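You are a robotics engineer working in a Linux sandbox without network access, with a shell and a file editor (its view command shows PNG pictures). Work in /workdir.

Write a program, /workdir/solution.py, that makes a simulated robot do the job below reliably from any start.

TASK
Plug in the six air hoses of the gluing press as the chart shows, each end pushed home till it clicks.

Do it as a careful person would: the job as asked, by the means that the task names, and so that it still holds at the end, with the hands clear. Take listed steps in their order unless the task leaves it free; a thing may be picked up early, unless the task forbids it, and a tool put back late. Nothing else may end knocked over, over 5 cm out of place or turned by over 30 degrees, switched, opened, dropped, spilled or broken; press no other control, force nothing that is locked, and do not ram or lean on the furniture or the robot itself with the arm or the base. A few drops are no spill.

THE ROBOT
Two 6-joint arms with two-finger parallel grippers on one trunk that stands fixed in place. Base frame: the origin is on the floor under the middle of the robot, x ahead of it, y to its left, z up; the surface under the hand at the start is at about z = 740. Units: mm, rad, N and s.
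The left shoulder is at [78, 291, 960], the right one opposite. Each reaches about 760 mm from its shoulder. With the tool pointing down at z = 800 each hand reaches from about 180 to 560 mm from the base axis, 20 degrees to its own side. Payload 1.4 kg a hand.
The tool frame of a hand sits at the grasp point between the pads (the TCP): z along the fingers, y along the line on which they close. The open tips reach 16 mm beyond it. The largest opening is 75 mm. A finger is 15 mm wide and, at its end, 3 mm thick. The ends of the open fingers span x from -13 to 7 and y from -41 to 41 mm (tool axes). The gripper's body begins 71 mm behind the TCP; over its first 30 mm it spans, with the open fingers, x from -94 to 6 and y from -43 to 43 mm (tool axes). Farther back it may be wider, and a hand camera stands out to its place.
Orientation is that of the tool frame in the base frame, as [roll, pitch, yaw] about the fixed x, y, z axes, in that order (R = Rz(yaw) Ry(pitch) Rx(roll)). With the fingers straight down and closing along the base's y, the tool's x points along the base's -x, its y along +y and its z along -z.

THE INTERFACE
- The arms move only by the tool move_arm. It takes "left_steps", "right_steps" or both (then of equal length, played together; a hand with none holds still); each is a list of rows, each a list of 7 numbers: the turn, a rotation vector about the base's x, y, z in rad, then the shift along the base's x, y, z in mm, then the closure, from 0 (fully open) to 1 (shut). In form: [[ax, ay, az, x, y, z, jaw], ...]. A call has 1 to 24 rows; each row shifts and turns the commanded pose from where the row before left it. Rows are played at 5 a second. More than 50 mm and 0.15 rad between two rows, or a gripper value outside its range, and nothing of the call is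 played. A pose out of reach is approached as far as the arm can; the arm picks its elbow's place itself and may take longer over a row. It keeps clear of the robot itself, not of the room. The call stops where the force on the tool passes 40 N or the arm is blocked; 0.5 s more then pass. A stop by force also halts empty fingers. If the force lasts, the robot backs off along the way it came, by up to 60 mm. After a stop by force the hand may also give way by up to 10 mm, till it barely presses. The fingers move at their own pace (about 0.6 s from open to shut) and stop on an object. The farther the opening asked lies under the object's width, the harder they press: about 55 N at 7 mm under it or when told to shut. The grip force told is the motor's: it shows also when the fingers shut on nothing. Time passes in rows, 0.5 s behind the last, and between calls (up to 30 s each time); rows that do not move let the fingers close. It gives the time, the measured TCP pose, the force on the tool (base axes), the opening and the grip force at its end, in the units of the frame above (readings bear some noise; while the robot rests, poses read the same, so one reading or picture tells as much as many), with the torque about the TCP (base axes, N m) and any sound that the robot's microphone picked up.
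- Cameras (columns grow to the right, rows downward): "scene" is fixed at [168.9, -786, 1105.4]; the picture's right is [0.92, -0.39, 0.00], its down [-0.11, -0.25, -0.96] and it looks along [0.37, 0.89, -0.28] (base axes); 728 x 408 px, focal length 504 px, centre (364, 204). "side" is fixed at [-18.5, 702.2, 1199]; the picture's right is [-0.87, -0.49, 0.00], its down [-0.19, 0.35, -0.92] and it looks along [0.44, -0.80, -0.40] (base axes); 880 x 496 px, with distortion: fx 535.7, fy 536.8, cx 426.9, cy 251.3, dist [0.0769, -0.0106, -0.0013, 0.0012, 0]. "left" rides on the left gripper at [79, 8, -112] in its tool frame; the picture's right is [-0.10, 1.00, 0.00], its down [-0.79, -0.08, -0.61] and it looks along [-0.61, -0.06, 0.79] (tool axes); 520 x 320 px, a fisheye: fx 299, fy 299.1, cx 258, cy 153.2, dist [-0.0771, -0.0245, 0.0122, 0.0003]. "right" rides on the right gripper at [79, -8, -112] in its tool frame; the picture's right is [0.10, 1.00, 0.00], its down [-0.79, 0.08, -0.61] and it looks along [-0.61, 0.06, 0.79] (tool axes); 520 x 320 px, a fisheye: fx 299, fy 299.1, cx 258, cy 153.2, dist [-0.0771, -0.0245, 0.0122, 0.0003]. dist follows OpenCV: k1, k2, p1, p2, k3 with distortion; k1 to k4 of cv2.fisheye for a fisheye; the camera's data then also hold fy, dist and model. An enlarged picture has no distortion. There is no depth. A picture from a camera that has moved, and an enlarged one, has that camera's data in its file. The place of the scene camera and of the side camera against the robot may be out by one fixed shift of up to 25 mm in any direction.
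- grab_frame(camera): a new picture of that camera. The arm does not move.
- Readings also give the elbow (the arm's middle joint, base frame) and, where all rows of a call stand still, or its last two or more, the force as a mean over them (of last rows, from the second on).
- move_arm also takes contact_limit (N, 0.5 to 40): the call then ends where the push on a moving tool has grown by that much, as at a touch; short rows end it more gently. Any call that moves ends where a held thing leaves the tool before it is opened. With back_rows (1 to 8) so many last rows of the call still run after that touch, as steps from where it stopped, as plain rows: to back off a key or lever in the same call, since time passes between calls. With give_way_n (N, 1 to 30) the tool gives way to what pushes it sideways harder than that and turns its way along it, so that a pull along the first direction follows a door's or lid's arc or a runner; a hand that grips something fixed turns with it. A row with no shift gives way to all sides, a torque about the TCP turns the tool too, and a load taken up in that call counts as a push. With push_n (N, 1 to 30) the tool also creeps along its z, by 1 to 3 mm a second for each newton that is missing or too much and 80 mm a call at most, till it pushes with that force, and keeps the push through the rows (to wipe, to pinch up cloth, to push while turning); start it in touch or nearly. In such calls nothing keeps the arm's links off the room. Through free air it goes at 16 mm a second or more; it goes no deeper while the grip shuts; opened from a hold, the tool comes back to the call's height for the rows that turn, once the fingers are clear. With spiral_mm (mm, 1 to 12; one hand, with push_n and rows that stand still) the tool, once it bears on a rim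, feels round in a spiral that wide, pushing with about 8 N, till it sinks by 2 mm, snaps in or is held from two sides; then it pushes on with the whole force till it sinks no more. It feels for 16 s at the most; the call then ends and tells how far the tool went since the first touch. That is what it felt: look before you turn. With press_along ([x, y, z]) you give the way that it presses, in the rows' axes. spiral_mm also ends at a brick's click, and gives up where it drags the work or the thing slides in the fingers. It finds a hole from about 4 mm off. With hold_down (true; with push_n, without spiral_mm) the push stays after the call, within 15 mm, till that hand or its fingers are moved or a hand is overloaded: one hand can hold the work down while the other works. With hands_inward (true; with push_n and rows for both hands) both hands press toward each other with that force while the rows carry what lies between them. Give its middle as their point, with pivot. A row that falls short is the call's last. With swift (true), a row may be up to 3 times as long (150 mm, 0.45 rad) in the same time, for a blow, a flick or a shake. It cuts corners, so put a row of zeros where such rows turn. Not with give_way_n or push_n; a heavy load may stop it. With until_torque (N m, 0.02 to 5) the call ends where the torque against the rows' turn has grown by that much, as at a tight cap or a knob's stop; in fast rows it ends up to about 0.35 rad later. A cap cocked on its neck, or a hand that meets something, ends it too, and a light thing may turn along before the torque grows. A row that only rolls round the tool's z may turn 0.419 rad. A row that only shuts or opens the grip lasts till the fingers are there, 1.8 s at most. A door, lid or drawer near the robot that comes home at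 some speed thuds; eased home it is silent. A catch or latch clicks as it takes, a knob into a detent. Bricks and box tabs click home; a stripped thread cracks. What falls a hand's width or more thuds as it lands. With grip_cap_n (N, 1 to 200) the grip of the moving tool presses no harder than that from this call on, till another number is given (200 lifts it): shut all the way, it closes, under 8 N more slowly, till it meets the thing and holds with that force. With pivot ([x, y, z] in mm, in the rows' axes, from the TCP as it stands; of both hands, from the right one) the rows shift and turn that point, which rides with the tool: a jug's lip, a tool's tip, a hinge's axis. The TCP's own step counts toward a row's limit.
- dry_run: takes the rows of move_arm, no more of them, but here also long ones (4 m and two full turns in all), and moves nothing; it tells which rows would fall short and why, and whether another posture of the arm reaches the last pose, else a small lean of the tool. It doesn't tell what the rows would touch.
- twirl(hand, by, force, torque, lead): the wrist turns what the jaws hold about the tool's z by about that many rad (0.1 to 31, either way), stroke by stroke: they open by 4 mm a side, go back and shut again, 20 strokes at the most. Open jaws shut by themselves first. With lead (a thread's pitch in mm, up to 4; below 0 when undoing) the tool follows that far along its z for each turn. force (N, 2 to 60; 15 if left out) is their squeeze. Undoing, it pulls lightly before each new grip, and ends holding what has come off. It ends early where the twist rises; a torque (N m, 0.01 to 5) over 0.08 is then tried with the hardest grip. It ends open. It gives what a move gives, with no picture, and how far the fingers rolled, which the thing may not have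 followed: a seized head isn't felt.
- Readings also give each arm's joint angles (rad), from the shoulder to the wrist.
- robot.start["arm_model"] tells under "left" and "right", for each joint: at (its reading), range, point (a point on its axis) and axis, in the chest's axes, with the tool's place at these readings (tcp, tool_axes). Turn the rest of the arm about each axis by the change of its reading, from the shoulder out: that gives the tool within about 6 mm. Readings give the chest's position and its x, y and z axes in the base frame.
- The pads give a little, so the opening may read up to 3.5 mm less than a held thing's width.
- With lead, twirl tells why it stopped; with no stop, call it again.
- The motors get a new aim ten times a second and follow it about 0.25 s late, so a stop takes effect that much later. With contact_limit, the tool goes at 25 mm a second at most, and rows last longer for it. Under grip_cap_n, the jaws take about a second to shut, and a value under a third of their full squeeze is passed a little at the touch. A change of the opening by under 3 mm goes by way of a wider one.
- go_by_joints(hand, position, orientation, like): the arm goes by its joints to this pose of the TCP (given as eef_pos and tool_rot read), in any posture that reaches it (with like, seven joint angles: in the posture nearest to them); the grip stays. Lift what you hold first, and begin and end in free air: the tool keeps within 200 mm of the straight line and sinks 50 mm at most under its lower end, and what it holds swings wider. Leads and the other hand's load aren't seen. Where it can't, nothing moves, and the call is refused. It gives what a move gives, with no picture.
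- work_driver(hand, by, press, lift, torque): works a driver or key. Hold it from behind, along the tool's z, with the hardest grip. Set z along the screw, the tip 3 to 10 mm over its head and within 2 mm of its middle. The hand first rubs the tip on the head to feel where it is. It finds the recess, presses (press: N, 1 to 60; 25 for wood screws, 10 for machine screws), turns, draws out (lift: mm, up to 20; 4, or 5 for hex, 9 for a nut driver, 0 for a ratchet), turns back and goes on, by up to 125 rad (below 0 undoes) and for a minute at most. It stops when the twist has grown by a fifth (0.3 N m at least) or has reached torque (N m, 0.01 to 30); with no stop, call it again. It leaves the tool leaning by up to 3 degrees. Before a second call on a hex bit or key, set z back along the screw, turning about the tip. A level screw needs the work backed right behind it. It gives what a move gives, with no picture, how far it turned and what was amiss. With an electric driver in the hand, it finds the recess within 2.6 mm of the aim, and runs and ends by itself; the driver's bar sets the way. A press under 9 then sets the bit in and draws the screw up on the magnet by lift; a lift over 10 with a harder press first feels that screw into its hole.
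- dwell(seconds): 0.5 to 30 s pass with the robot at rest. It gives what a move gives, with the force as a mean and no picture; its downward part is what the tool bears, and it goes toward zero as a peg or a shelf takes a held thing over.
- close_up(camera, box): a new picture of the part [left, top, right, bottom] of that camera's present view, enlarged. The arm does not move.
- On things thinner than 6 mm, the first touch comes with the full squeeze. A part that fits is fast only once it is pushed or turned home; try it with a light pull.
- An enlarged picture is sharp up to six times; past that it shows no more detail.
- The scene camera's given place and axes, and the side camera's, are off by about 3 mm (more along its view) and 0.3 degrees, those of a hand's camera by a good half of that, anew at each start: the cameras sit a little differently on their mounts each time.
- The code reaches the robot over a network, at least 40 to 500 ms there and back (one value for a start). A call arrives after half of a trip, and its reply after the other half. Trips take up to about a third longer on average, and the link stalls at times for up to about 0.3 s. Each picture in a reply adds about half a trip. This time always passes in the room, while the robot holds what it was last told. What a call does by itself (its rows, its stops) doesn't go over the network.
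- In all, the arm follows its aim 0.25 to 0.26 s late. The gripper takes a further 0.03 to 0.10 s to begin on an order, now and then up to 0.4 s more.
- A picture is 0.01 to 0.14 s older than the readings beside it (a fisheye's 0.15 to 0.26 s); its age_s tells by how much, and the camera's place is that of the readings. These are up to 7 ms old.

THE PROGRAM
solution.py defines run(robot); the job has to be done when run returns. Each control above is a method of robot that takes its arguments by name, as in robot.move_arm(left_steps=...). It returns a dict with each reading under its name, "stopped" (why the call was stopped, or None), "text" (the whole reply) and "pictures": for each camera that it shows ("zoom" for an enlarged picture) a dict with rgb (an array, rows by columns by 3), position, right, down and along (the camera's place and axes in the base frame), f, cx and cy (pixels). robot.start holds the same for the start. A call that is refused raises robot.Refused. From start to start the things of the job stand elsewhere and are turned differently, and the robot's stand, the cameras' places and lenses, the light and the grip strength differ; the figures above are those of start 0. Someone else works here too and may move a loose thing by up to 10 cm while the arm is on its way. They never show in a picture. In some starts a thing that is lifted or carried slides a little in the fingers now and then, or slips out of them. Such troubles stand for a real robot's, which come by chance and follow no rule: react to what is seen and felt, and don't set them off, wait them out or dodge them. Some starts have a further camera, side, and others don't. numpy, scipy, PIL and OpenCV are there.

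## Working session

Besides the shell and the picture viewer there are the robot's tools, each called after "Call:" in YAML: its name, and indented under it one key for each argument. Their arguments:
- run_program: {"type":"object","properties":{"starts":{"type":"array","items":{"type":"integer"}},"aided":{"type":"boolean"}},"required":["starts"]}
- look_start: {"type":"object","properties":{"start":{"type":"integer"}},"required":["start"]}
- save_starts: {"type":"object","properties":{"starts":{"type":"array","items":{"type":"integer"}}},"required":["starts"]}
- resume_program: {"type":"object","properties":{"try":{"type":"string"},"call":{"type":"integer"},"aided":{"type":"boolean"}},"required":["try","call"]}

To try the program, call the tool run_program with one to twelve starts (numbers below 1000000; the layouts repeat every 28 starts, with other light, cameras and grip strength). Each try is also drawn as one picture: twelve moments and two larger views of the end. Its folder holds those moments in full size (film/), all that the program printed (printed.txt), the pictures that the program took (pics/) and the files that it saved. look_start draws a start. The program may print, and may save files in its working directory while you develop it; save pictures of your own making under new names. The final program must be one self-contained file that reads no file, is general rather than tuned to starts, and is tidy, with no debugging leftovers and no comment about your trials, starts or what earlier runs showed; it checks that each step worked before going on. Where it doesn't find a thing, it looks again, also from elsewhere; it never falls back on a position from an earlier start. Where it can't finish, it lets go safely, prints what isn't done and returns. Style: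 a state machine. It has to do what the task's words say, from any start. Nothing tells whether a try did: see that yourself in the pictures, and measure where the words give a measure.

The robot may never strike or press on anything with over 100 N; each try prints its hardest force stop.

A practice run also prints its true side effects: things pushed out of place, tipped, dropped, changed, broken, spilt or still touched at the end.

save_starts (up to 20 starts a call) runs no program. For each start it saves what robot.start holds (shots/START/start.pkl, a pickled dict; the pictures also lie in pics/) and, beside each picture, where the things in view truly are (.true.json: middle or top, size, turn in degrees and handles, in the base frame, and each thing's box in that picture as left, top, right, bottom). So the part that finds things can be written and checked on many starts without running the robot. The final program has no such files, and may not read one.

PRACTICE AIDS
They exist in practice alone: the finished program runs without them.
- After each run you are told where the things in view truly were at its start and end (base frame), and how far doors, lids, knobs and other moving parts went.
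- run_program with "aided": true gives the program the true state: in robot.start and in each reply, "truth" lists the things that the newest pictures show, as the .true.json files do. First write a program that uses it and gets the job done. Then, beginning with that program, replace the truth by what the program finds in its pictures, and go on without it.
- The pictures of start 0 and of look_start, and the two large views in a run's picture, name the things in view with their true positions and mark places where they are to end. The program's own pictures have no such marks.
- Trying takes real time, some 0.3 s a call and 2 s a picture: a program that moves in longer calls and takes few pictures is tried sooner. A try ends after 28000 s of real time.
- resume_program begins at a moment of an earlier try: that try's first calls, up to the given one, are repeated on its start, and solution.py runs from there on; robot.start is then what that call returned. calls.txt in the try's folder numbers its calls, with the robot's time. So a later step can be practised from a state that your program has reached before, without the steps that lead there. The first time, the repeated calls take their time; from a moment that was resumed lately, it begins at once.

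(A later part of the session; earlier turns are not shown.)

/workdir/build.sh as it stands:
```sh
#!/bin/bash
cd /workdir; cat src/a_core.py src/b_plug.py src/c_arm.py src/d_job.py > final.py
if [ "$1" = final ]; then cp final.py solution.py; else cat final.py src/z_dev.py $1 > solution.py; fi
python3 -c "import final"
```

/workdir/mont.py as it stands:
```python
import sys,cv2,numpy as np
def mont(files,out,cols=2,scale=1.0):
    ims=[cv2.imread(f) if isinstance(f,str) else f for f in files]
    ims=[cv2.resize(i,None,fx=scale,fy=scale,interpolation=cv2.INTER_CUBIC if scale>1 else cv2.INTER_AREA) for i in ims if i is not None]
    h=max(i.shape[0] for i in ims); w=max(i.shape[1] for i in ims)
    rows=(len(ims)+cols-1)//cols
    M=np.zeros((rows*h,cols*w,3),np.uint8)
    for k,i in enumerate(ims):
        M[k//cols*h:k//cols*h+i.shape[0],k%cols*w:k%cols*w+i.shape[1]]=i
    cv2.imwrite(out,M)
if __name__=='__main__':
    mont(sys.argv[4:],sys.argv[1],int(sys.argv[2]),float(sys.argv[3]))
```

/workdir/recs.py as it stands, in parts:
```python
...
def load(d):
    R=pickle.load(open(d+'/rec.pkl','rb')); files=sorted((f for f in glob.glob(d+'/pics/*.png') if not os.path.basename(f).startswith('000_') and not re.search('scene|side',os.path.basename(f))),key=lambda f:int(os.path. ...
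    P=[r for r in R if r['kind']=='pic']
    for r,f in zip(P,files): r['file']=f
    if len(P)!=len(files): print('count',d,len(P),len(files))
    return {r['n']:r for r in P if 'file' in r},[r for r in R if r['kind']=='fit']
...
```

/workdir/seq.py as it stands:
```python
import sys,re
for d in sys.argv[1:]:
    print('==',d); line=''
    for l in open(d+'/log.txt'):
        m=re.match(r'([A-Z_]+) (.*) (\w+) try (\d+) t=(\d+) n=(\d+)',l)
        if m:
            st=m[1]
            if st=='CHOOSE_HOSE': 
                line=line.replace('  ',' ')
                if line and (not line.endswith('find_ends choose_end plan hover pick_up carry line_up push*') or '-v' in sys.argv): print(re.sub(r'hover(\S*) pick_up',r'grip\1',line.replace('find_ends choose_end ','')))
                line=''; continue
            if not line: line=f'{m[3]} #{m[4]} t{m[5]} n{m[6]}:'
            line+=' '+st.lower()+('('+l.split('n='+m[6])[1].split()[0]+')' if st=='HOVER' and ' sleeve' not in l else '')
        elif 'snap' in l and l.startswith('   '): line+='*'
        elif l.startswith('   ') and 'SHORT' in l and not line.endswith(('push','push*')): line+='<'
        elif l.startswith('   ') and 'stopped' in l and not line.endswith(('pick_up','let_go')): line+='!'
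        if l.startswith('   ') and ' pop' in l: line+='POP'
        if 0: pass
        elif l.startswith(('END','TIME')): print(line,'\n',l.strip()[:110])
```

View /workdir/runs/021_start163/film.png

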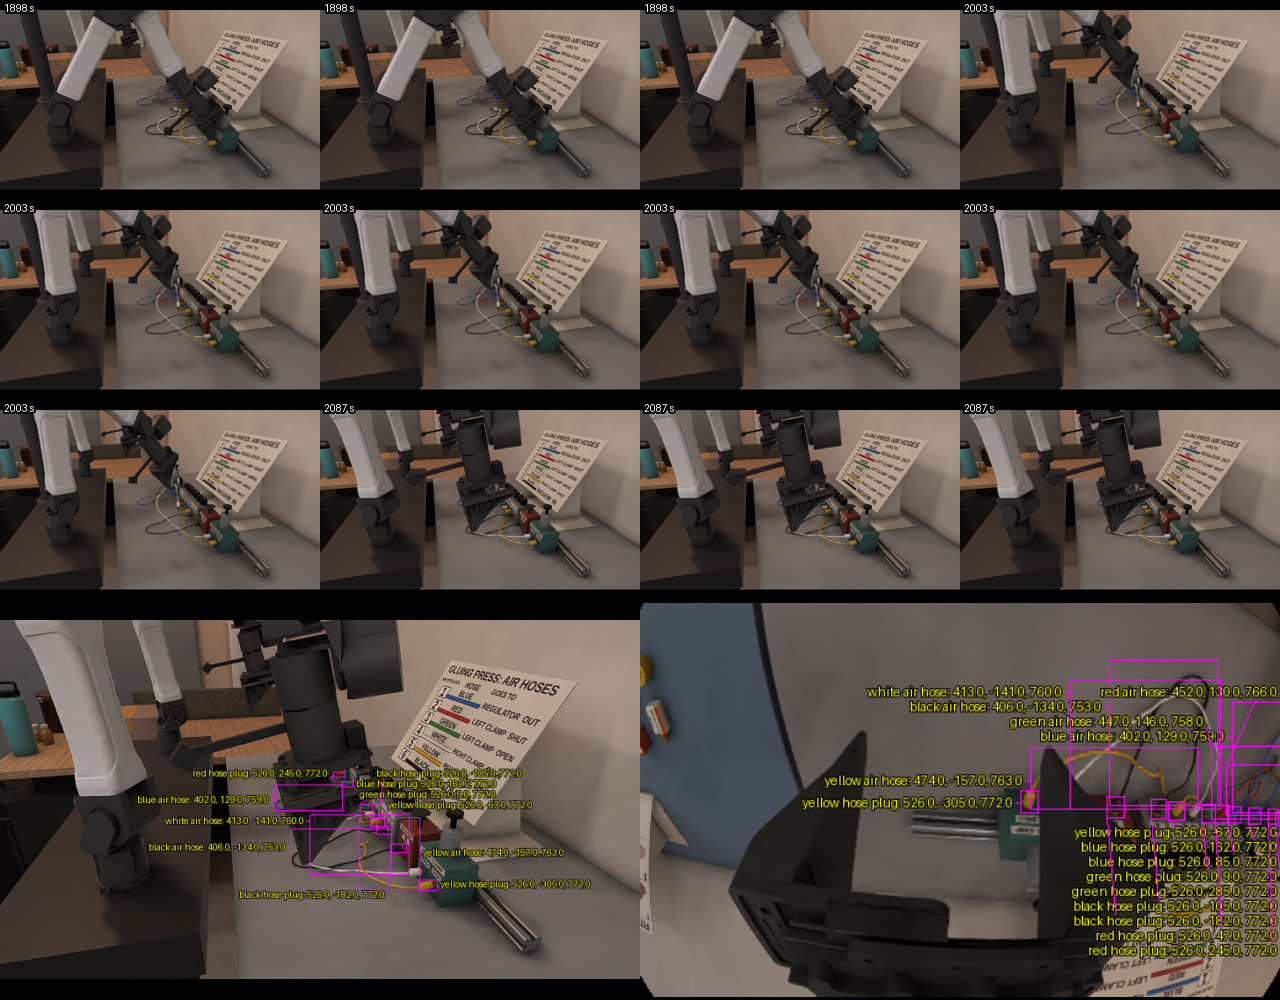

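```bash
cd /workdir && ./build.sh && awk 'length>120' final.py | head
```

```text
(no output)
```

Call:
run_program:
  starts: [191,219,170,171,173,175,177,180,181,186,188,190]

```text
start 191: the program ran to its end; ended at 1074 s after 543 calls; force stops 0; side effects: none; picture: runs/022_start191/film.png
truly, at the start (base frame, mm): yellow air hose middle [274.0, 159.0, 744.0]; yellow hose plug middle [390.0, 226.0, 747.0], turned -71.0 degrees; yellow hose plug middle [401.0, 172.0, 747.0], turned -70.0 degrees; blue air hose middle [339.0, 146.0, 747.0]; blue hose plug middle [470.0, 170.0, 747.0], turned -97.0 degrees; blue hose plug middle [459.0, 116.0, 747.0], turned -98.0 degrees; green air hose middle [345.0, 111.0, 743.0]; green hose plug middle [464.0, 59.0, 747.0], turned -124.0 degrees; green hose plug middle [434.0, 14.0, 747.0], turned -123.0 degrees; black air hose middle [300.0, -65.0, 743.0]; black hose plug middle [427.0, -37.0, 747.0], turned -90.0 degrees; black hose plug middle [428.0, -91.0, 747.0], turned -90.0 degrees; red air hose middle [277.0, -244.0, 745.0]; red hose plug middle [385.0, -169.0, 747.0], turned -65.0 degrees; red hose plug middle [402.0, -219.0, 747.0], turned -65.0 degrees; white air hose middle [337.0, -274.0, 743.0]
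truly, at the end (base frame, mm): yellow air hose middle [413.0, -186.0, 760.0]; yellow hose plug middle [526.0, -67.0, 772.0], turned -90.0 degrees; yellow hose plug middle [526.0, -305.0, 772.0], turned -90.0 degrees; blue air hose middle [402.0, 112.0, 755.0]; blue hose plug middle [526.0, 162.0, 772.0], turned -90.0 degrees; blue hose plug middle [526.0, 85.0, 772.0], turned -90.0 degrees; green air hose middle [445.0, 147.0, 760.0]; green hose plug middle [525.0, 9.0, 772.0], turned -91.0 degrees; green hose plug middle [526.0, 285.0, 772.0], turned -90.0 degrees; black air hose middle [400.0, -144.0, 753.0]; black hose plug middle [525.0, -105.0, 772.0], turned -90.0 degrees; black hose plug middle [526.0, -182.0, 772.0], turned -90.0 degrees; red air hose middle [445.0, 174.0, 781.0]; red hose plug middle [526.0, 245.0, 772.0], turned -89.0 degrees; red hose plug middle [526.0, 47.0, 772.0], turned 91.0 degrees; white air hose middle [412.0, -149.0, 758.0]

start 219: the program ran to its end; ended at 928 s after 515 calls; force stops 0; side effects: none; picture: runs/022_start219/film.png
truly, at the start (base frame, mm): yellow air hose middle [274.0, 159.0, 744.0]; yellow hose plug middle [390.0, 226.0, 747.0], turned -71.0 degrees; yellow hose plug middle [401.0, 172.0, 747.0], turned -70.0 degrees; blue air hose middle [339.0, 146.0, 747.0]; blue hose plug middle [470.0, 170.0, 747.0], turned -97.0 degrees; blue hose plug middle [459.0, 116.0, 747.0], turned -98.0 degrees; green air hose middle [345.0, 111.0, 743.0]; green hose plug middle [464.0, 59.0, 747.0], turned -124.0 degrees; green hose plug middle [434.0, 14.0, 747.0], turned -123.0 degrees; black air hose middle [300.0, -65.0, 743.0]; black hose plug middle [427.0, -37.0, 747.0], turned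 -90.0 degrees; black hose plug middle [428.0, -91.0, 747.0], turned -90.0 degrees; red air hose middle [277.0, -244.0, 745.0]; red hose plug middle [385.0, -169.0, 747.0], turned -65.0 degrees; red hose plug middle [402.0, -219.0, 747.0], turned -65.0 degrees; white air hose middle [337.0, -274.0, 743.0]
truly, at the end (base frame, mm): yellow air hose middle [413.0, -189.0, 761.0]; yellow hose plug middle [526.0, -67.0, 772.0], turned -90.0 degrees; yellow hose plug middle [526.0, -305.0, 772.0], turned -90.0 degrees; blue air hose middle [402.0, 117.0, 758.0]; blue hose plug middle [526.0, 162.0, 772.0], turned -90.0 degrees; blue hose plug middle [526.0, 85.0, 772.0], turned -90.0 degrees; green air hose middle [446.0, 148.0, 760.0]; green hose plug middle [526.0, 9.0, 772.0], turned -91.0 degrees; green hose plug middle [526.0, 285.0, 772.0], turned -90.0 degrees; black air hose middle [401.0, -138.0, 753.0]; black hose plug middle [526.0, -105.0, 772.0], turned -90.0 degrees; black hose plug middle [526.0, -182.0, 772.0], turned -90.0 degrees; red air hose middle [409.0, 153.0, 759.0]; red hose plug middle [526.0, 245.0, 772.0], turned -90.0 degrees; red hose plug middle [526.0, 47.0, 772.0], turned -91.0 degrees; white air hose middle [412.0, -149.0, 759.0]

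start 170: the program ran to its end; ended at 923 s after 541 calls; force stops 0; side effects: none; picture: runs/022_start170/film.png
truly, at the start (base frame, mm): yellow air hose middle [256.0, 344.0, 743.0]; yellow hose plug middle [381.0, 299.0, 747.0], turned -120.0 degrees; yellow hose plug middle [354.0, 262.0, 747.0], turned -120.0 degrees; blue air hose middle [300.0, 246.0, 743.0]; blue hose plug middle [424.0, 204.0, 747.0], turned -120.0 degrees; blue hose plug middle [395.0, 158.0, 747.0], turned -122.0 degrees; green air hose middle [352.0, 53.0, 743.0]; green hose plug middle [481.0, 69.0, 747.0], turned -95.0 degrees; green hose plug middle [477.0, 15.0, 747.0], turned -95.0 degrees; black air hose middle [344.0, -105.0, 743.0]; black hose plug middle [456.0, -39.0, 747.0], turned -71.0 degrees; black hose plug middle [473.0, -90.0, 747.0], turned -71.0 degrees; red air hose middle [328.0, -211.0, 744.0]; red hose plug middle [434.0, -174.0, 747.0], turned -62.0 degrees; red hose plug middle [460.0, -222.0, 747.0], turned -62.0 degrees; white air hose middle [265.0, -220.0, 743.0]
truly, at the end (base frame, mm): yellow air hose middle [436.0, -188.0, 764.0]; yellow hose plug middle [526.0, -67.0, 772.0], turned 91.0 degrees; yellow hose plug middle [526.0, -305.0, 772.0], turned 90.0 degrees; blue air hose middle [401.0, 113.0, 758.0]; blue hose plug middle [526.0, 162.0, 772.0], turned -90.0 degrees; blue hose plug middle [526.0, 85.0, 772.0], turned -91.0 degrees; green air hose middle [427.0, 145.0, 757.0]; green hose plug middle [526.0, 9.0, 772.0], turned 91.0 degrees; green hose plug middle [526.0, 285.0, 772.0], turned -90.0 degrees; black air hose middle [401.0, -137.0, 753.0]; black hose plug middle [526.0, -105.0, 772.0], turned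 -90.0 degrees; black hose plug middle [526.0, -182.0, 772.0], turned -90.0 degrees; red air hose middle [421.0, 175.0, 775.0]; red hose plug middle [526.0, 245.0, 772.0], turned -90.0 degrees; red hose plug middle [526.0, 47.0, 772.0], turned -89.0 degrees; white air hose middle [413.0, -147.0, 757.0]

start 171: the program ran to its end; ended at 821 s after 493 calls; force stops 0; side effects: none; picture: runs/022_start171/film.png
truly, at the start (base frame, mm): yellow air hose middle [370.0, 356.0, 743.0]; yellow hose plug middle [498.0, 334.0, 747.0], turned -112.0 degrees; yellow hose plug middle [478.0, 284.0, 747.0], turned -112.0 degrees; blue air hose middle [295.0, 185.0, 743.0]; blue hose plug middle [426.0, 181.0, 747.0], turned -104.0 degrees; blue hose plug middle [412.0, 128.0, 747.0], turned -104.0 degrees; green air hose middle [348.0, 60.0, 743.0]; green hose plug middle [479.0, 56.0, 747.0], turned -104.0 degrees; green hose plug middle [466.0, 4.0, 747.0], turned -104.0 degrees; black air hose middle [358.0, -90.0, 743.0]; black hose plug middle [484.0, -56.0, 747.0], turned -87.0 degrees; black hose plug middle [487.0, -110.0, 747.0], turned -87.0 degrees; red air hose middle [286.0, -235.0, 743.0]; red hose plug middle [381.0, -145.0, 747.0], turned -59.0 degrees; red hose plug middle [409.0, -191.0, 747.0], turned -59.0 degrees; white air hose middle [306.0, -341.0, 743.0]
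truly, at the end (base frame, mm): yellow air hose middle [415.0, -194.0, 757.0]; yellow hose plug middle [525.0, -67.0, 772.0], turned -90.0 degrees; yellow hose plug middle [525.0, -305.0, 772.0], turned -90.0 degrees; blue air hose middle [400.0, 126.0, 753.0]; blue hose plug middle [526.0, 162.0, 772.0], turned -90.0 degrees; blue hose plug middle [526.0, 85.0, 772.0], turned -90.0 degrees; green air hose middle [420.0, 147.0, 758.0]; green hose plug middle [525.0, 285.0, 772.0], turned -90.0 degrees; green hose plug middle [526.0, 9.0, 772.0], turned -90.0 degrees; black air hose middle [401.0, -152.0, 753.0]; black hose plug middle [526.0, -105.0, 772.0], turned -90.0 degrees; black hose plug middle [526.0, -182.0, 772.0], turned -90.0 degrees; red air hose middle [408.0, 147.0, 761.0]; red hose plug middle [526.0, 47.0, 772.0], turned 90.0 degrees; red hose plug middle [525.0, 245.0, 772.0], turned 90.0 degrees; white air hose middle [412.0, -147.0, 757.0]

start 173: the program ran to its end; ended at 1131 s after 680 calls; force stops 0; side effects: none; picture: runs/022_start173/film.png
truly, at the start (base frame, mm): yellow air hose middle [306.0, 308.0, 743.0]; yellow hose plug middle [437.0, 309.0, 747.0], turned -101.0 degrees; yellow hose plug middle [426.0, 256.0, 747.0], turned -101.0 degrees; blue air hose middle [269.0, 149.0, 743.0]; blue hose plug middle [400.0, 157.0, 747.0], turned -99.0 degrees; blue hose plug middle [392.0, 103.0, 747.0], turned -99.0 degrees; green air hose middle [358.0, 59.0, 743.0]; green hose plug middle [483.0, 104.0, 747.0], turned -87.0 degrees; green hose plug middle [486.0, 50.0, 747.0], turned -87.0 degrees; black air hose middle [329.0, -83.0, 743.0]; black hose plug middle [439.0, -14.0, 747.0], turned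 -70.0 degrees; black hose plug middle [458.0, -64.0, 747.0], turned -70.0 degrees; red air hose middle [348.0, -189.0, 744.0]; red hose plug middle [456.0, -125.0, 747.0], turned -71.0 degrees; red hose plug middle [481.0, -172.0, 747.0], turned -77.0 degrees; white air hose middle [321.0, -237.0, 744.0]
truly, at the end (base frame, mm): yellow air hose middle [442.0, -186.0, 764.0]; yellow hose plug middle [525.0, -305.0, 772.0], turned -90.0 degrees; yellow hose plug middle [526.0, -67.0, 772.0], turned -88.0 degrees; blue air hose middle [469.0, 66.0, 767.0]; blue hose plug middle [525.0, 85.0, 772.0], turned -91.0 degrees; blue hose plug middle [526.0, 162.0, 772.0], turned 91.0 degrees; green air hose middle [459.0, 147.0, 762.0]; green hose plug middle [526.0, 9.0, 772.0], turned -86.0 degrees; green hose plug middle [525.0, 285.0, 772.0], turned -89.0 degrees; black air hose middle [401.0, -142.0, 752.0]; black hose plug middle [526.0, -105.0, 772.0], turned -90.0 degrees; black hose plug middle [526.0, -182.0, 772.0], turned -90.0 degrees; red air hose middle [427.0, 140.0, 757.0]; red hose plug middle [526.0, 47.0, 772.0], turned -90.0 degrees; red hose plug middle [526.0, 245.0, 772.0], turned -90.0 degrees; white air hose middle [413.0, -146.0, 757.0]
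The yellow hose has slipped out of the fingers.

start 175: the program ran to its end; ended at 867 s after 545 calls; force stops 0; side effects: none; picture: runs/022_start175/film.png
truly, at the start (base frame, mm): yellow air hose middle [320.0, 199.0, 745.0]; yellow hose plug middle [412.0, 290.0, 747.0], turned -57.0 degrees; yellow hose plug middle [444.0, 246.0, 747.0], turned -57.0 degrees; blue air hose middle [359.0, 237.0, 743.0]; blue hose plug middle [483.0, 193.0, 747.0], turned -121.0 degrees; blue hose plug middle [454.0, 147.0, 747.0], turned -121.0 degrees; green air hose middle [294.0, 32.0, 743.0]; green hose plug middle [424.0, 44.0, 747.0], turned -97.0 degrees; green hose plug middle [418.0, -9.0, 747.0], turned -97.0 degrees; black air hose middle [354.0, -58.0, 743.0]; black hose plug middle [480.0, -12.0, 747.0], turned -90.0 degrees; black hose plug middle [479.0, -66.0, 747.0], turned -90.0 degrees; red air hose middle [290.0, -168.0, 743.0]; red hose plug middle [418.0, -148.0, 747.0], turned -93.0 degrees; red hose plug middle [415.0, -202.0, 747.0], turned -93.0 degrees; white air hose middle [355.0, -262.0, 743.0]
truly, at the end (base frame, mm): yellow air hose middle [414.0, -191.0, 756.0]; yellow hose plug middle [525.0, -67.0, 772.0], turned -89.0 degrees; yellow hose plug middle [526.0, -305.0, 772.0], turned -90.0 degrees; blue air hose middle [401.0, 125.0, 752.0]; blue hose plug middle [526.0, 162.0, 772.0], turned -90.0 degrees; blue hose plug middle [526.0, 85.0, 772.0], turned -90.0 degrees; green air hose middle [420.0, 146.0, 757.0]; green hose plug middle [526.0, 285.0, 772.0], turned -89.0 degrees; green hose plug middle [526.0, 9.0, 772.0], turned -90.0 degrees; black air hose middle [402.0, -155.0, 753.0]; black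 hose plug middle [526.0, -105.0, 772.0], turned -90.0 degrees; black hose plug middle [526.0, -182.0, 772.0], turned -90.0 degrees; red air hose middle [452.0, 134.0, 769.0]; red hose plug middle [526.0, 47.0, 772.0], turned 89.0 degrees; red hose plug middle [526.0, 245.0, 772.0], turned 90.0 degrees; white air hose middle [413.0, -146.0, 757.0]

start 177: the program ran to its end; ended at 916 s after 497 calls; force stops 0; side effects: none; picture: runs/022_start177/film.png
truly, at the start (base frame, mm): yellow air hose middle [310.0, 268.0, 743.0]; yellow hose plug middle [424.0, 332.0, 747.0], turned -73.0 degrees; yellow hose plug middle [440.0, 280.0, 747.0], turned -73.0 degrees; blue air hose middle [322.0, 174.0, 743.0]; blue hose plug middle [453.0, 167.0, 747.0], turned -105.0 degrees; blue hose plug middle [439.0, 115.0, 747.0], turned -105.0 degrees; green air hose middle [321.0, 32.0, 744.0]; green hose plug middle [445.0, 57.0, 747.0], turned -88.0 degrees; green hose plug middle [451.0, 6.0, 747.0], turned -95.0 degrees; black air hose middle [339.0, -18.0, 743.0]; black hose plug middle [466.0, -59.0, 747.0], turned -117.0 degrees; black hose plug middle [434.0, -101.0, 747.0], turned -111.0 degrees; red air hose middle [332.0, -201.0, 743.0]; red hose plug middle [454.0, -183.0, 747.0], turned -82.0 degrees; red hose plug middle [462.0, -236.0, 747.0], turned -82.0 degrees; white air hose middle [259.0, -248.0, 743.0]
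truly, at the end (base frame, mm): yellow air hose middle [417.0, -193.0, 763.0]; yellow hose plug middle [526.0, -67.0, 772.0], turned -88.0 degrees; yellow hose plug middle [526.0, -305.0, 772.0], turned -90.0 degrees; blue air hose middle [401.0, 120.0, 753.0]; blue hose plug middle [526.0, 162.0, 772.0], turned -90.0 degrees; blue hose plug middle [526.0, 85.0, 772.0], turned -90.0 degrees; green air hose middle [420.0, 148.0, 756.0]; green hose plug middle [526.0, 285.0, 772.0], turned -90.0 degrees; green hose plug middle [526.0, 9.0, 772.0], turned -90.0 degrees; black air hose middle [400.0, -140.0, 753.0]; black hose plug middle [526.0, -105.0, 772.0], turned -90.0 degrees; black hose plug middle [526.0, -182.0, 772.0], turned -90.0 degrees; red air hose middle [416.0, 171.0, 759.0]; red hose plug middle [526.0, 245.0, 772.0], turned -90.0 degrees; red hose plug middle [526.0, 47.0, 772.0], turned -90.0 degrees; white air hose middle [431.0, -150.0, 767.0]

start 180: the program ran to its end; ended at 987 s after 559 calls; force stops 0; side effects: none; picture: runs/022_start180/film.png
truly, at the start (base frame, mm): yellow air hose middle [305.0, 351.0, 743.0]; yellow hose plug middle [433.0, 322.0, 747.0], turned -115.0 degrees; yellow hose plug middle [410.0, 273.0, 747.0], turned -115.0 degrees; blue air hose middle [259.0, 208.0, 743.0]; blue hose plug middle [381.0, 162.0, 747.0], turned -123.0 degrees; blue hose plug middle [352.0, 117.0, 747.0], turned -123.0 degrees; green air hose middle [365.0, 139.0, 745.0]; green hose plug middle [491.0, 152.0, 747.0], turned -93.0 degrees; green hose plug middle [488.0, 98.0, 747.0], turned -93.0 degrees; black air hose middle [337.0, 20.0, 743.0]; black hose plug middle [464.0, 51.0, 747.0], turned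 -88.0 degrees; black hose plug middle [466.0, -3.0, 747.0], turned -88.0 degrees; red air hose middle [351.0, -151.0, 743.0]; red hose plug middle [476.0, -188.0, 747.0], turned -118.0 degrees; red hose plug middle [451.0, -235.0, 747.0], turned -118.0 degrees; white air hose middle [308.0, -337.0, 743.0]
truly, at the end (base frame, mm): yellow air hose middle [416.0, -192.0, 764.0]; yellow hose plug middle [525.0, -305.0, 772.0], turned 90.0 degrees; yellow hose plug middle [526.0, -67.0, 772.0], turned 92.0 degrees; blue air hose middle [417.0, 155.0, 753.0]; blue hose plug middle [526.0, 162.0, 772.0], turned 89.0 degrees; blue hose plug middle [526.0, 85.0, 772.0], turned -90.0 degrees; green air hose middle [422.0, 157.0, 755.0]; green hose plug middle [526.0, 285.0, 772.0], turned -90.0 degrees; green hose plug middle [526.0, 9.0, 772.0], turned -91.0 degrees; black air hose middle [400.0, -143.0, 753.0]; black hose plug middle [526.0, -105.0, 772.0], turned -90.0 degrees; black hose plug middle [525.0, -182.0, 772.0], turned -90.0 degrees; red air hose middle [414.0, 163.0, 762.0]; red hose plug middle [526.0, 245.0, 772.0], turned -90.0 degrees; red hose plug middle [525.0, 47.0, 772.0], turned -90.0 degrees; white air hose middle [413.0, -148.0, 757.0]

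start 181: the program ran to its end; ended at 852 s after 537 calls; force stops 0; side effects: none; picture: runs/022_start181/film.png
truly, at the start (base frame, mm): yellow air hose middle [333.0, 319.0, 743.0]; yellow hose plug middle [462.0, 296.0, 747.0], turned -112.0 degrees; yellow hose plug middle [442.0, 246.0, 747.0], turned -112.0 degrees; blue air hose middle [316.0, 203.0, 743.0]; blue hose plug middle [446.0, 195.0, 747.0], turned -106.0 degrees; blue hose plug middle [432.0, 143.0, 747.0], turned -106.0 degrees; green air hose middle [341.0, 75.0, 743.0]; green hose plug middle [472.0, 76.0, 747.0], turned -102.0 degrees; green hose plug middle [461.0, 23.0, 747.0], turned -102.0 degrees; black air hose middle [354.0, -30.0, 743.0]; black hose plug middle [481.0, -60.0, 747.0], turned -115.0 degrees; black hose plug middle [458.0, -109.0, 747.0], turned -115.0 degrees; red air hose middle [306.0, -211.0, 743.0]; red hose plug middle [430.0, -170.0, 747.0], turned -84.0 degrees; red hose plug middle [436.0, -224.0, 747.0], turned -84.0 degrees; white air hose middle [334.0, -366.0, 743.0]
truly, at the end (base frame, mm): yellow air hose middle [413.0, -189.0, 761.0]; yellow hose plug middle [526.0, -305.0, 772.0], turned 90.0 degrees; yellow hose plug middle [526.0, -67.0, 772.0], turned 91.0 degrees; blue air hose middle [401.0, 124.0, 753.0]; blue hose plug middle [526.0, 162.0, 772.0], turned -91.0 degrees; blue hose plug middle [526.0, 85.0, 772.0], turned -90.0 degrees; green air hose middle [445.0, 145.0, 759.0]; green hose plug middle [526.0, 9.0, 772.0], turned -90.0 degrees; green hose plug middle [526.0, 285.0, 772.0], turned -90.0 degrees; black air hose middle [400.0, -146.0, 753.0]; black hose plug middle [526.0, -105.0, 772.0],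 turned -90.0 degrees; black hose plug middle [526.0, -182.0, 772.0], turned -90.0 degrees; red air hose middle [408.0, 146.0, 760.0]; red hose plug middle [526.0, 47.0, 772.0], turned 90.0 degrees; red hose plug middle [526.0, 245.0, 772.0], turned 91.0 degrees; white air hose middle [412.0, -147.0, 757.0]

start 186: the program ran to its end; ended at 816 s after 489 calls; force stops 0; side effects: none; picture: runs/022_start186/film.png
truly, at the start (base frame, mm): yellow air hose middle [271.0, 357.0, 744.0]; yellow hose plug middle [391.0, 304.0, 747.0], turned -126.0 degrees; yellow hose plug middle [359.0, 260.0, 747.0], turned -126.0 degrees; blue air hose middle [370.0, 245.0, 743.0]; blue hose plug middle [492.0, 199.0, 747.0], turned -123.0 degrees; blue hose plug middle [463.0, 153.0, 747.0], turned -123.0 degrees; green air hose middle [332.0, 0.0, 743.0]; green hose plug middle [436.0, 79.0, 747.0], turned -65.0 degrees; green hose plug middle [459.0, 30.0, 747.0], turned -65.0 degrees; black air hose middle [323.0, -84.0, 743.0]; black hose plug middle [442.0, -31.0, 747.0], turned -78.0 degrees; black hose plug middle [453.0, -83.0, 747.0], turned -78.0 degrees; red air hose middle [307.0, -205.0, 743.0]; red hose plug middle [433.0, -172.0, 747.0], turned -87.0 degrees; red hose plug middle [436.0, -226.0, 747.0], turned -87.0 degrees; white air hose middle [318.0, -338.0, 743.0]
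truly, at the end (base frame, mm): yellow air hose middle [414.0, -192.0, 758.0]; yellow hose plug middle [526.0, -67.0, 772.0], turned -90.0 degrees; yellow hose plug middle [525.0, -305.0, 772.0], turned -90.0 degrees; blue air hose middle [410.0, 141.0, 758.0]; blue hose plug middle [526.0, 162.0, 772.0], turned -91.0 degrees; blue hose plug middle [526.0, 85.0, 772.0], turned -90.0 degrees; green air hose middle [420.0, 151.0, 759.0]; green hose plug middle [526.0, 285.0, 772.0], turned -89.0 degrees; green hose plug middle [526.0, 9.0, 772.0], turned -92.0 degrees; black air hose middle [400.0, -140.0, 753.0]; black hose plug middle [526.0, -105.0, 772.0], turned -90.0 degrees; black hose plug middle [526.0, -182.0, 772.0], turned -90.0 degrees; red air hose middle [408.0, 154.0, 758.0]; red hose plug middle [526.0, 245.0, 772.0], turned -90.0 degrees; red hose plug middle [526.0, 47.0, 772.0], turned -91.0 degrees; white air hose middle [413.0, -147.0, 757.0]

start 188: the program ran to its end; ended at 869 s after 497 calls; force stops 0; side effects: none; picture: runs/022_start188/film.png
truly, at the start (base frame, mm): yellow air hose middle [356.0, 327.0, 744.0]; yellow hose plug middle [479.0, 371.0, 747.0], turned -81.0 degrees; yellow hose plug middle [487.0, 317.0, 747.0], turned -83.0 degrees; blue air hose middle [311.0, 251.0, 744.0]; blue hose plug middle [434.0, 216.0, 747.0], turned -119.0 degrees; blue hose plug middle [415.0, 167.0, 747.0], turned -118.0 degrees; green air hose middle [327.0, 89.0, 743.0]; green hose plug middle [456.0, 69.0, 747.0], turned -111.0 degrees; green hose plug middle [437.0, 19.0, 747.0], turned -111.0 degrees; black air hose middle [334.0, -25.0, 743.0]; black hose plug middle [458.0, -67.0, 747.0], turned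 -120.0 degrees; black hose plug middle [430.0, -113.0, 747.0], turned -120.0 degrees; red air hose middle [259.0, -178.0, 743.0]; red hose plug middle [386.0, -155.0, 747.0], turned -92.0 degrees; red hose plug middle [386.0, -210.0, 747.0], turned -92.0 degrees; white air hose middle [344.0, -207.0, 743.0]
truly, at the end (base frame, mm): yellow air hose middle [418.0, -179.0, 760.0]; yellow hose plug middle [526.0, -67.0, 772.0], turned -90.0 degrees; yellow hose plug middle [526.0, -305.0, 772.0], turned -91.0 degrees; blue air hose middle [401.0, 126.0, 753.0]; blue hose plug middle [526.0, 162.0, 772.0], turned -90.0 degrees; blue hose plug middle [526.0, 85.0, 772.0], turned -90.0 degrees; green air hose middle [420.0, 148.0, 758.0]; green hose plug middle [526.0, 285.0, 772.0], turned -90.0 degrees; green hose plug middle [526.0, 9.0, 772.0], turned -91.0 degrees; black air hose middle [410.0, -125.0, 789.0]; black hose plug middle [525.0, -105.0, 772.0], turned -90.0 degrees; black hose plug middle [526.0, -182.0, 772.0], turned -90.0 degrees; red air hose middle [408.0, 146.0, 761.0]; red hose plug middle [526.0, 47.0, 772.0], turned 90.0 degrees; red hose plug middle [526.0, 245.0, 772.0], turned 90.0 degrees; white air hose middle [414.0, -155.0, 756.0]

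start 190: the program ran to its end; ended at 954 s after 561 calls; force stops 0; side effects: none; picture: runs/022_start190/film.png
truly, at the start (base frame, mm): yellow air hose middle [266.0, 296.0, 743.0]; yellow hose plug middle [391.0, 334.0, 747.0], turned -85.0 degrees; yellow hose plug middle [396.0, 280.0, 747.0], turned -85.0 degrees; blue air hose middle [266.0, 138.0, 743.0]; blue hose plug middle [396.0, 157.0, 747.0], turned -94.0 degrees; blue hose plug middle [392.0, 103.0, 747.0], turned -94.0 degrees; green air hose middle [354.0, 79.0, 743.0]; green hose plug middle [485.0, 104.0, 747.0], turned -121.0 degrees; green hose plug middle [458.0, 57.0, 747.0], turned -121.0 degrees; black air hose middle [368.0, -26.0, 743.0]; black hose plug middle [496.0, -4.0, 747.0], turned -92.0 degrees; black hose plug middle [495.0, -58.0, 747.0], turned -92.0 degrees; red air hose middle [359.0, -122.0, 743.0]; red hose plug middle [489.0, -127.0, 747.0], turned -104.0 degrees; red hose plug middle [476.0, -180.0, 747.0], turned -104.0 degrees; white air hose middle [318.0, -298.0, 743.0]
truly, at the end (base frame, mm): yellow air hose middle [419.0, -177.0, 766.0]; yellow hose plug middle [525.0, -305.0, 772.0], turned -90.0 degrees; yellow hose plug middle [526.0, -67.0, 772.0], turned 91.0 degrees; blue air hose middle [432.0, 155.0, 759.0]; blue hose plug middle [525.0, 85.0, 772.0], turned -90.0 degrees; blue hose plug middle [526.0, 162.0, 772.0], turned 90.0 degrees; green air hose middle [446.0, 151.0, 762.0]; green hose plug middle [526.0, 285.0, 772.0], turned 90.0 degrees; green hose plug middle [526.0, 9.0, 772.0], turned 90.0 degrees; black air hose middle [401.0, -144.0, 753.0]; black hose plug middle [526.0, -105.0, 772.0], turned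 -90.0 degrees; black hose plug middle [526.0, -182.0, 772.0], turned -90.0 degrees; red air hose middle [411.0, 160.0, 756.0]; red hose plug middle [526.0, 245.0, 772.0], turned -90.0 degrees; red hose plug middle [526.0, 47.0, 772.0], turned -90.0 degrees; white air hose middle [412.0, -148.0, 757.0]
```

```bash
cd /workdir; python3 seq.py runs/022_* | cut -c1-170; python3 t_hrel.py runs/022_*; grep -l "thud\| pop" runs/022_*/log.txt
```

```text
== runs/022_start170
None #0 t0 n0: get_bearings
green #1 t230 n142: plan grip carry line_up push line_up push*
green #2 t308 n194: plan_relay grip relay let_go
red #1 t490 n308: plan_lift grip(hose) lift lay_down
yellow #1 t664 n400: plan_lift grip(hose) lift lay_down
yellow #3 t805 n459: plan_relay grip(nut) relay let_go
yellow #4 t892 n515: inspect finish 
 END open [] {'black': 2, 'blue': 2, 'green': 3, 'white': 2, 'red': 3, 'yellow': 4}
== runs/022_start171
None #0 t0 n0: get_bearings
red #1 t422 n270: plan_lift grip(hose) lift lay_down
yellow #1 t593 n362: plan_lift grip(hose) lift lay_down
yellow #3 t790 n467: inspect finish 
 END open [] {'black': 2, 'blue': 2, 'green': 2, 'white': 2, 'red': 3, 'yellow': 3}
== runs/022_start173
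None #0 t0 n0: get_bearings
blue #2 t184 n111: plan_relay grip(nut) relay let_go
blue #3 t216 n133: plan_relay grip(hose) relay let_go
green #2 t362 n221: plan_relay grip(hose) relay! let_go
green #3 t400 n242: plan hover
green #4 t414 n258: plan_relay grip relay let_go
red #1 t610 n384: plan_lift grip(hose) lift lay_down
red #3 t737 n444: plan_relay grip(hose) relay let_go
yellow #1 t826 n497: plan_lift grip(hose) lift lay_down
yellow #2 t899 n524: plan grip carry! let_go
yellow #3 t937 n543: plan grip carry line_up push line_up push*
yellow #4 t1018 n596: plan_relay grip(nut) relay let_go
yellow #5 t1103 n654: inspect finish 
 END open [] {'black': 2, 'blue': 4, 'green': 5, 'white': 2, 'red': 4, 'yellow': 5}
== runs/022_start175
None #0 t0 n0: get_bearings
red #1 t429 n284: plan_lift grip(hose) lift lay_down
red #3 t554 n345: plan_relay grip(nut) relay let_go
yellow #1 t641 n406: plan_lift grip(hose) lift lay_down
yellow #3 t837 n519: inspect finish 
 END open [] {'black': 2, 'blue': 2, 'green': 2, 'white': 2, 'red': 4, 'yellow': 3}
== runs/022_start177
None #0 t0 n0: get_bearings
white #2 t418 n236: plan_relay grip(nut) relay let_go
red #1 t505 n287: plan_lift grip(hose) lift lay_down
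yellow #1 t691 n379: plan_lift grip(hose) lift lay_down
yellow #3 t880 n471: inspect finish 
 END open [] {'black': 2, 'blue': 2, 'green': 2, 'white': 3, 'red': 3, 'yellow': 3}
== runs/022_start180
None #0 t0 n0: get_bearings
blue #2 t211 n114: plan_relay grip(hose) relay let_go
green #2 t342 n195: plan_relay grip relay let_go
red #1 t536 n314: plan_lift grip(hose) lift lay_down
yellow #1 t706 n403: plan_lift grip(hose) lift lay_down
yellow #3 t848 n467: plan grip carry line_up take_anew relay let_go
yellow #4 t956 n533: inspect finish 
 END open [] {'black': 2, 'blue': 3, 'green': 3, 'white': 2, 'red': 3, 'yellow': 4}
== runs/022_start181
None #0 t0 n0: get_bearings
green #1 t218 n143: plan grip carry line_up push line_up push*
green #2 t292 n196: plan_relay grip(hose) relay let_go
red #1 t480 n319: plan_lift grip(hose) lift lay_down
yellow #1 t643 n412: plan_lift grip(hose) lift lay_down
yellow #3 t824 n511: inspect finish 
 END open [] {'black': 2, 'blue': 2, 'green': 3, 'white': 2, 'red': 3, 'yellow': 3}
== runs/022_start186
None #0 t0 n0: get_bearings
red #1 t435 n274: plan_lift grip(hose) lift lay_down
yellow #1 t603 n366: plan_lift grip(hose) lift lay_down
yellow #3 t785 n463: inspect finish 
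 END open [] {'black': 2, 'blue': 2, 'green': 2, 'white': 2, 'red': 3, 'yellow': 3}
== runs/022_start188
None #0 t0 n0: get_bearings
red #1 t453 n272: plan_lift grip(hose) lift lay_down
yellow #1 t633 n365: plan_lift grip(hose) lift lay_down
yellow #3 t836 n471: inspect finish 
 END open [] {'black': 2, 'blue': 2, 'green': 2, 'white': 2, 'red': 3, 'yellow': 3}
== runs/022_start190
None #0 t0 n0: get_bearings
blue #2 t185 n113: plan_relay grip(hose) relay let_go
green #1 t267 n165: plan_lift grip(hose) lift lay_down
red #1 t543 n323: plan_lift grip(hose) lift lay_down
yellow #1 t708 n413: plan_lift grip(hose) lift lay_down
yellow #3 t846 n478: plan_relay grip(nut) relay let_go
yellow #4 t926 n535: inspect finish 
 END open [] {'black': 2, 'blue': 3, 'green': 3, 'white': 2, 'red': 3, 'yellow': 4}
== runs/022_start191
None #0 t0 n0: get_bearings
green #2 t345 n179: plan_relay grip(hose) relay let_go
red #1 t576 n301: plan_lift grip(hose) lift lay_down
red #3 t718 n361: plan_relay grip(nut) relay let_go
yellow #1 t824 n418: plan_lift grip(hose) lift lay_down
yellow #3 t1035 n517: inspect finish 
 END open [] {'black': 2, 'blue': 2, 'green': 3, 'white': 2, 'red': 4, 'yellow': 3}
== runs/022_start219
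None #0 t0 n0: get_bearings
green #2 t312 n177: plan_relay grip(hose) relay let_go
red #1 t520 n298: plan_lift grip(hose) lift lay_down
yellow #1 t704 n392: plan_lift grip(hose) lift lay_down
yellow #3 t895 n489: inspect finish 
 END open [] {'black': 2, 'blue': 2, 'green': 3, 'white': 2, 'red': 3, 'yellow': 3}
-119 173 230 green lean -10 flip 0 from (-78 105 h-70) spot (-115 103 h-0) ! -> (-60 184 h16) [40, 93]
-90 190 121 blue lean -10 flip 0 from (-134 112 h-4) spot (-160 148 h-0)  -> (-167 107 h-40) [0, 56]
-86 173 140 blue lean -10 flip 0 from (-156 134 h-2) spot (-142 94 h-0)  -> (-151 59 h-33) [25, 82]
-83 173 451 red lean -10 flip 0 from (-125 30 h-86) spot (-160 31 h-0)  -> (-160 38 h-4) [2, 7]
-74 180 121 blue lean -10 flip 0 from (-145 167 h-36) spot (-160 139 h-0)  -> (-162 166 h38) [0, 0]
-54 181 207 green lean 20 flip 0 from (-67 87 h-60) spot (-115 67 h-0)  -> (-133 29 h-59) [0, 0]
-47 191 187 green lean 20 flip 0 from (-55 77 h-50) spot (-106 49 h-0)  -> (-119 30 h-31) [0, 0]
-43 219 184 green lean 20 flip 0 from (-55 77 h-48) spot (-106 49 h-0)  -> (-108 40 h-18) [0, 0]
```

```bash
cd /workdir && cat > v_end.py <<'E'
"Last inspection of each run, from the pictures alone (works for the clean build too): the white plugs' close-ups and the wide views."
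import sys,glob,os,json,cv2,numpy as np
from mont import mont
ims=[]
for d in sys.argv[1:]:
    fs=sorted((f for f in glob.glob(d+'/pics/*.png') if not os.path.basename(f).startswith('000_') and 'scene' not in f and 'side' not in f),key=lambda f:int(os.path.basename(f).split('_')[0]))
    zs=[f for f in fs if 'zoom' in os.path.basename(f)][-12:]
    for f in zs:
        im=cv2.imread(f); im=np.clip(im*min(2.,115/np.median(im)),0,255).astype(np.uint8)[::-1,::-1]
        im=cv2.resize(im,(128,128),interpolation=cv2.INTER_AREA); cv2.putText(im,d.split('start')[-1],(2,124),0,.4,(0,255,255)); ims.append(im)
mont(ims,'tmp/a.png',12,1)
E
python3 v_end.py runs/022_*; grep -n "" runs/022_start173/log.txt | sed -n '/HOVER.*yellow try 2 /,/FIND_ENDS.*yellow try 3/p' | grep -v "  fit" | cut -c1-200
```

```text
773:HOVER right clamp shut yellow try 2 t=911 n=532 sleeve -18 lean 40 flip 0 right (-249.2 -54.0 7.0 h128 p0) carry
774:   533 916s r 21 [  28.    -2.6  126.4   24.3  326.9 -149.5] at [-227.3  -83.7   69.5] F [-0.7 -0.7  1.5] gap 36.0   
775:  look 535 right sighted False offset [ 0.  -0.  -0.1 -0.2  0.1  0. ]
780:PICK_UP right clamp shut yellow try 2 t=917 n=536 
781:   537 919s r 3 [  4.    2.5   0.7  -9.2  12.5 -36.7] at [-237.3  -71.3   31.7] F [-0.6 -0.8  1.1] gap 23.9   
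782:   538 922s r 11 [  0.   0.   0.   0.   0. -22.] at [-237.2  -71.1   16.8] F [ 2.  -0.8  1.7] gap 23.9  stopped in row 10 (right hand): the force on the tool change 
783:   539 923s r 1 [0. 0. 0. 0. 0. 0.] at [-238.6  -71.7   16.8] F [ 0.4 -0.9  1.5] gap 13.8   
784:   540 926s r 6 [ -0.1  -0.4  -0.3  19.2 -24.5  34.4] at [-219.1  -92.5   50.1] F [ 0.5 -0.1 -1.2] gap 13.7   
785:CARRY right clamp shut yellow try 2 t=926 n=540 
786:   541 935s r 24 [   0.2   10.3 -124.3  146.6 -208.8    0.4] at [-144.5 -195.1  121.5] F [-1.  -0.1 -0.2] gap 0.0  stopped in row 13 (right hand): the held thing left the tool 
787:LET_GO right clamp shut yellow try 2 t=935 n=541 
788:   542 936s r 1 [0. 0. 0. 0. 0. 0.] at [-143.9 -195.7  122.5] F [-1.3 -0.5 -0.8] gap 14.9   
789:   543 937s r 3 [ -0.   -0.1  -0.1  -6.4 -12.7  64.3] at [-150.3 -208.1  183.9] F [ 0.3  0.8 -0.9] gap 14.9   
790:CHOOSE_HOSE right clamp shut yellow try 2 t=937 n=543 
791:FIND_ENDS right clamp shut yellow try 3 t=937 n=543 
```

View /workdir/tmp/a.png

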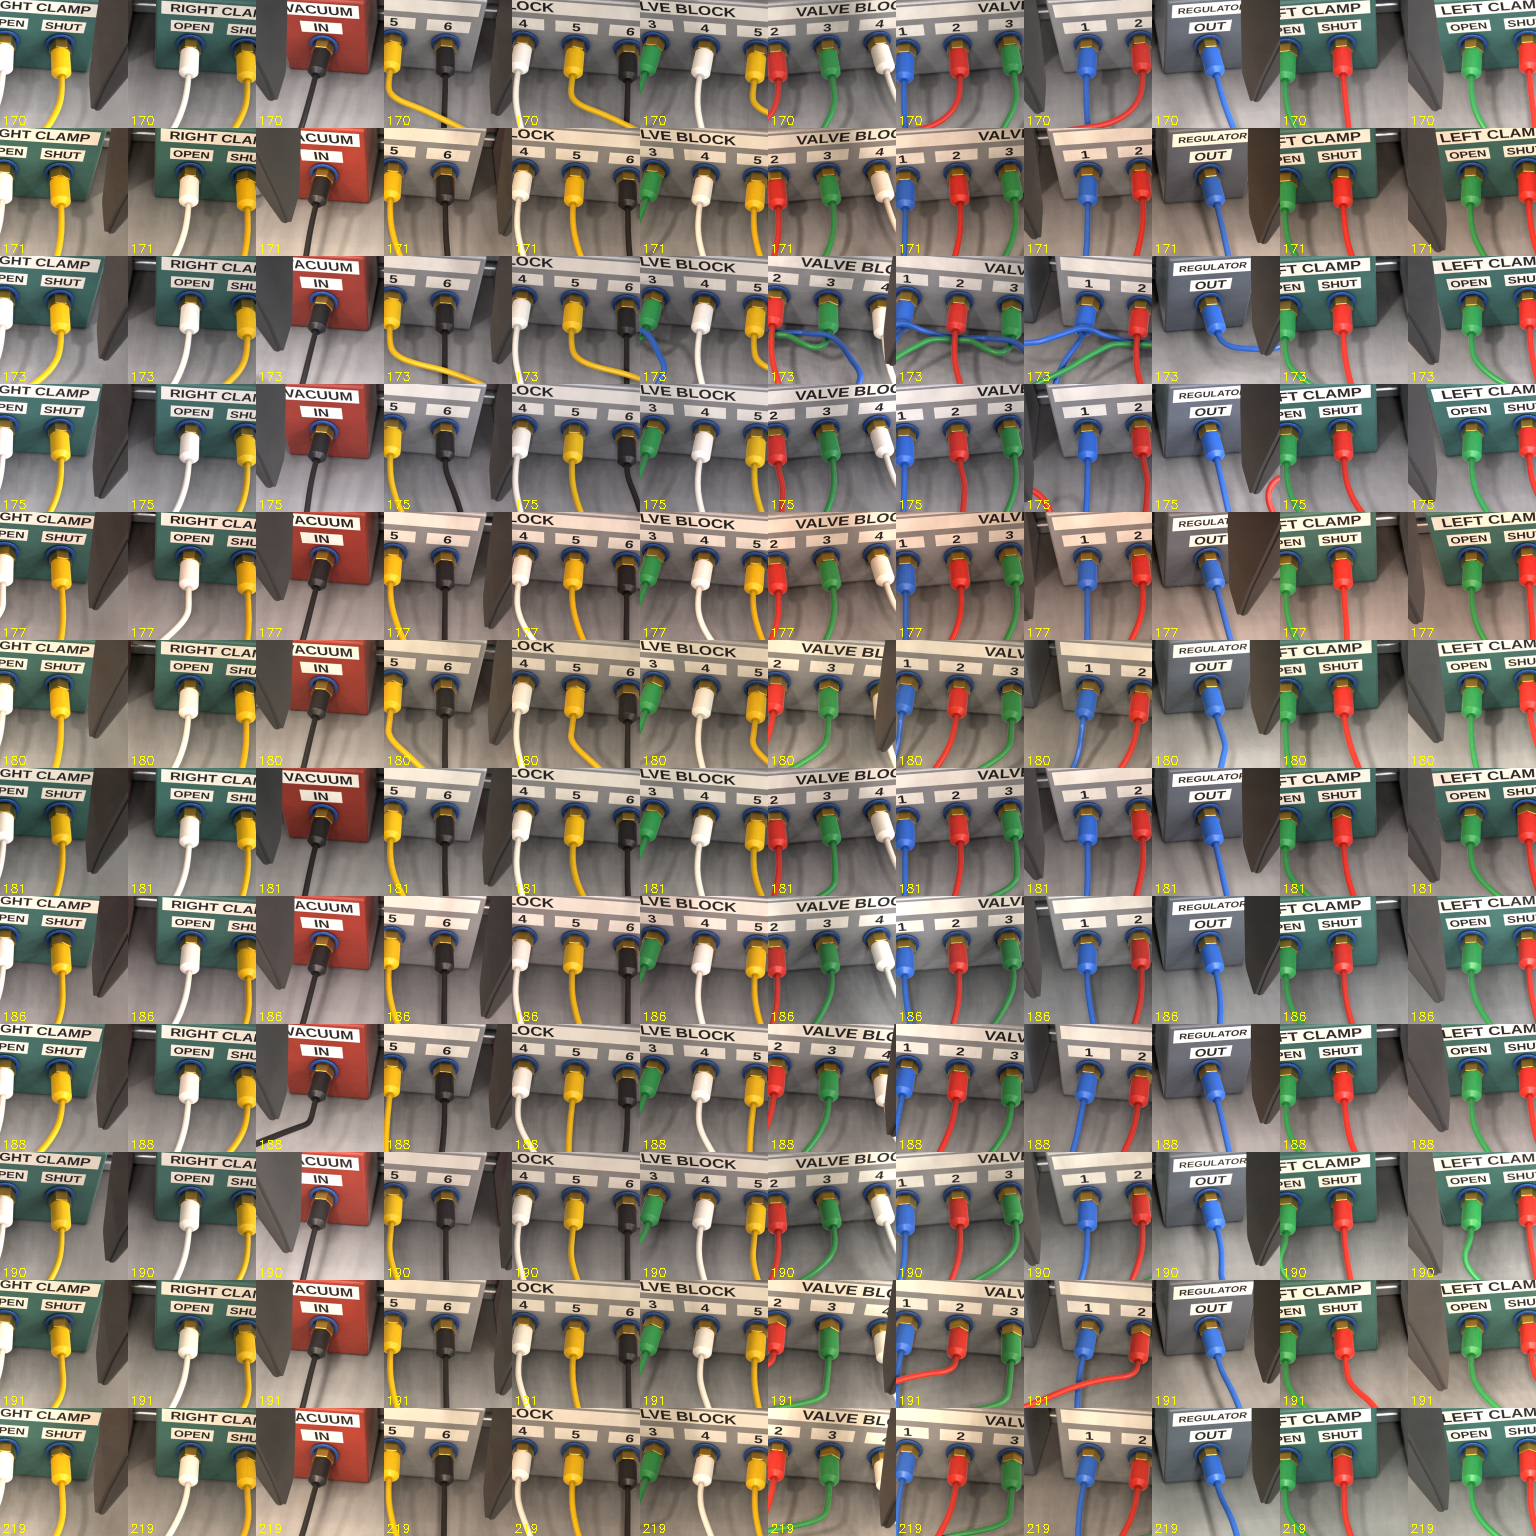

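```bash
cd /workdir && ./build.sh final && ls shots/0 shots/0/pics 2>/dev/null | head -20; ls pics | head; python3 - <<'E'
import pickle,cv2,numpy as np
from mont import mont
ims=[]
for s in (0,5,13):
    d=pickle.load(open(f'shots/{s}/start.pkl','rb'))
    for c in('left','right','scene'):
        im=np.asarray(d['pictures'][c]['rgb'])[:,:,::-1]
        if c!='scene': im=im[::-1,::-1]
        ims.append(cv2.resize(im,(520,320)))
mont(ims,'tmp/a.png',3,1)
E
```

```text
shots/0:
pics
start.pkl

shots/0/pics:
000_left.json
000_left.png
000_left.true.json
000_right.json
000_right.png
000_right.true.json
000_scene.json
000_scene.png
000_scene.true.json
000_side.json
000_side.png
000_side.true.json
```

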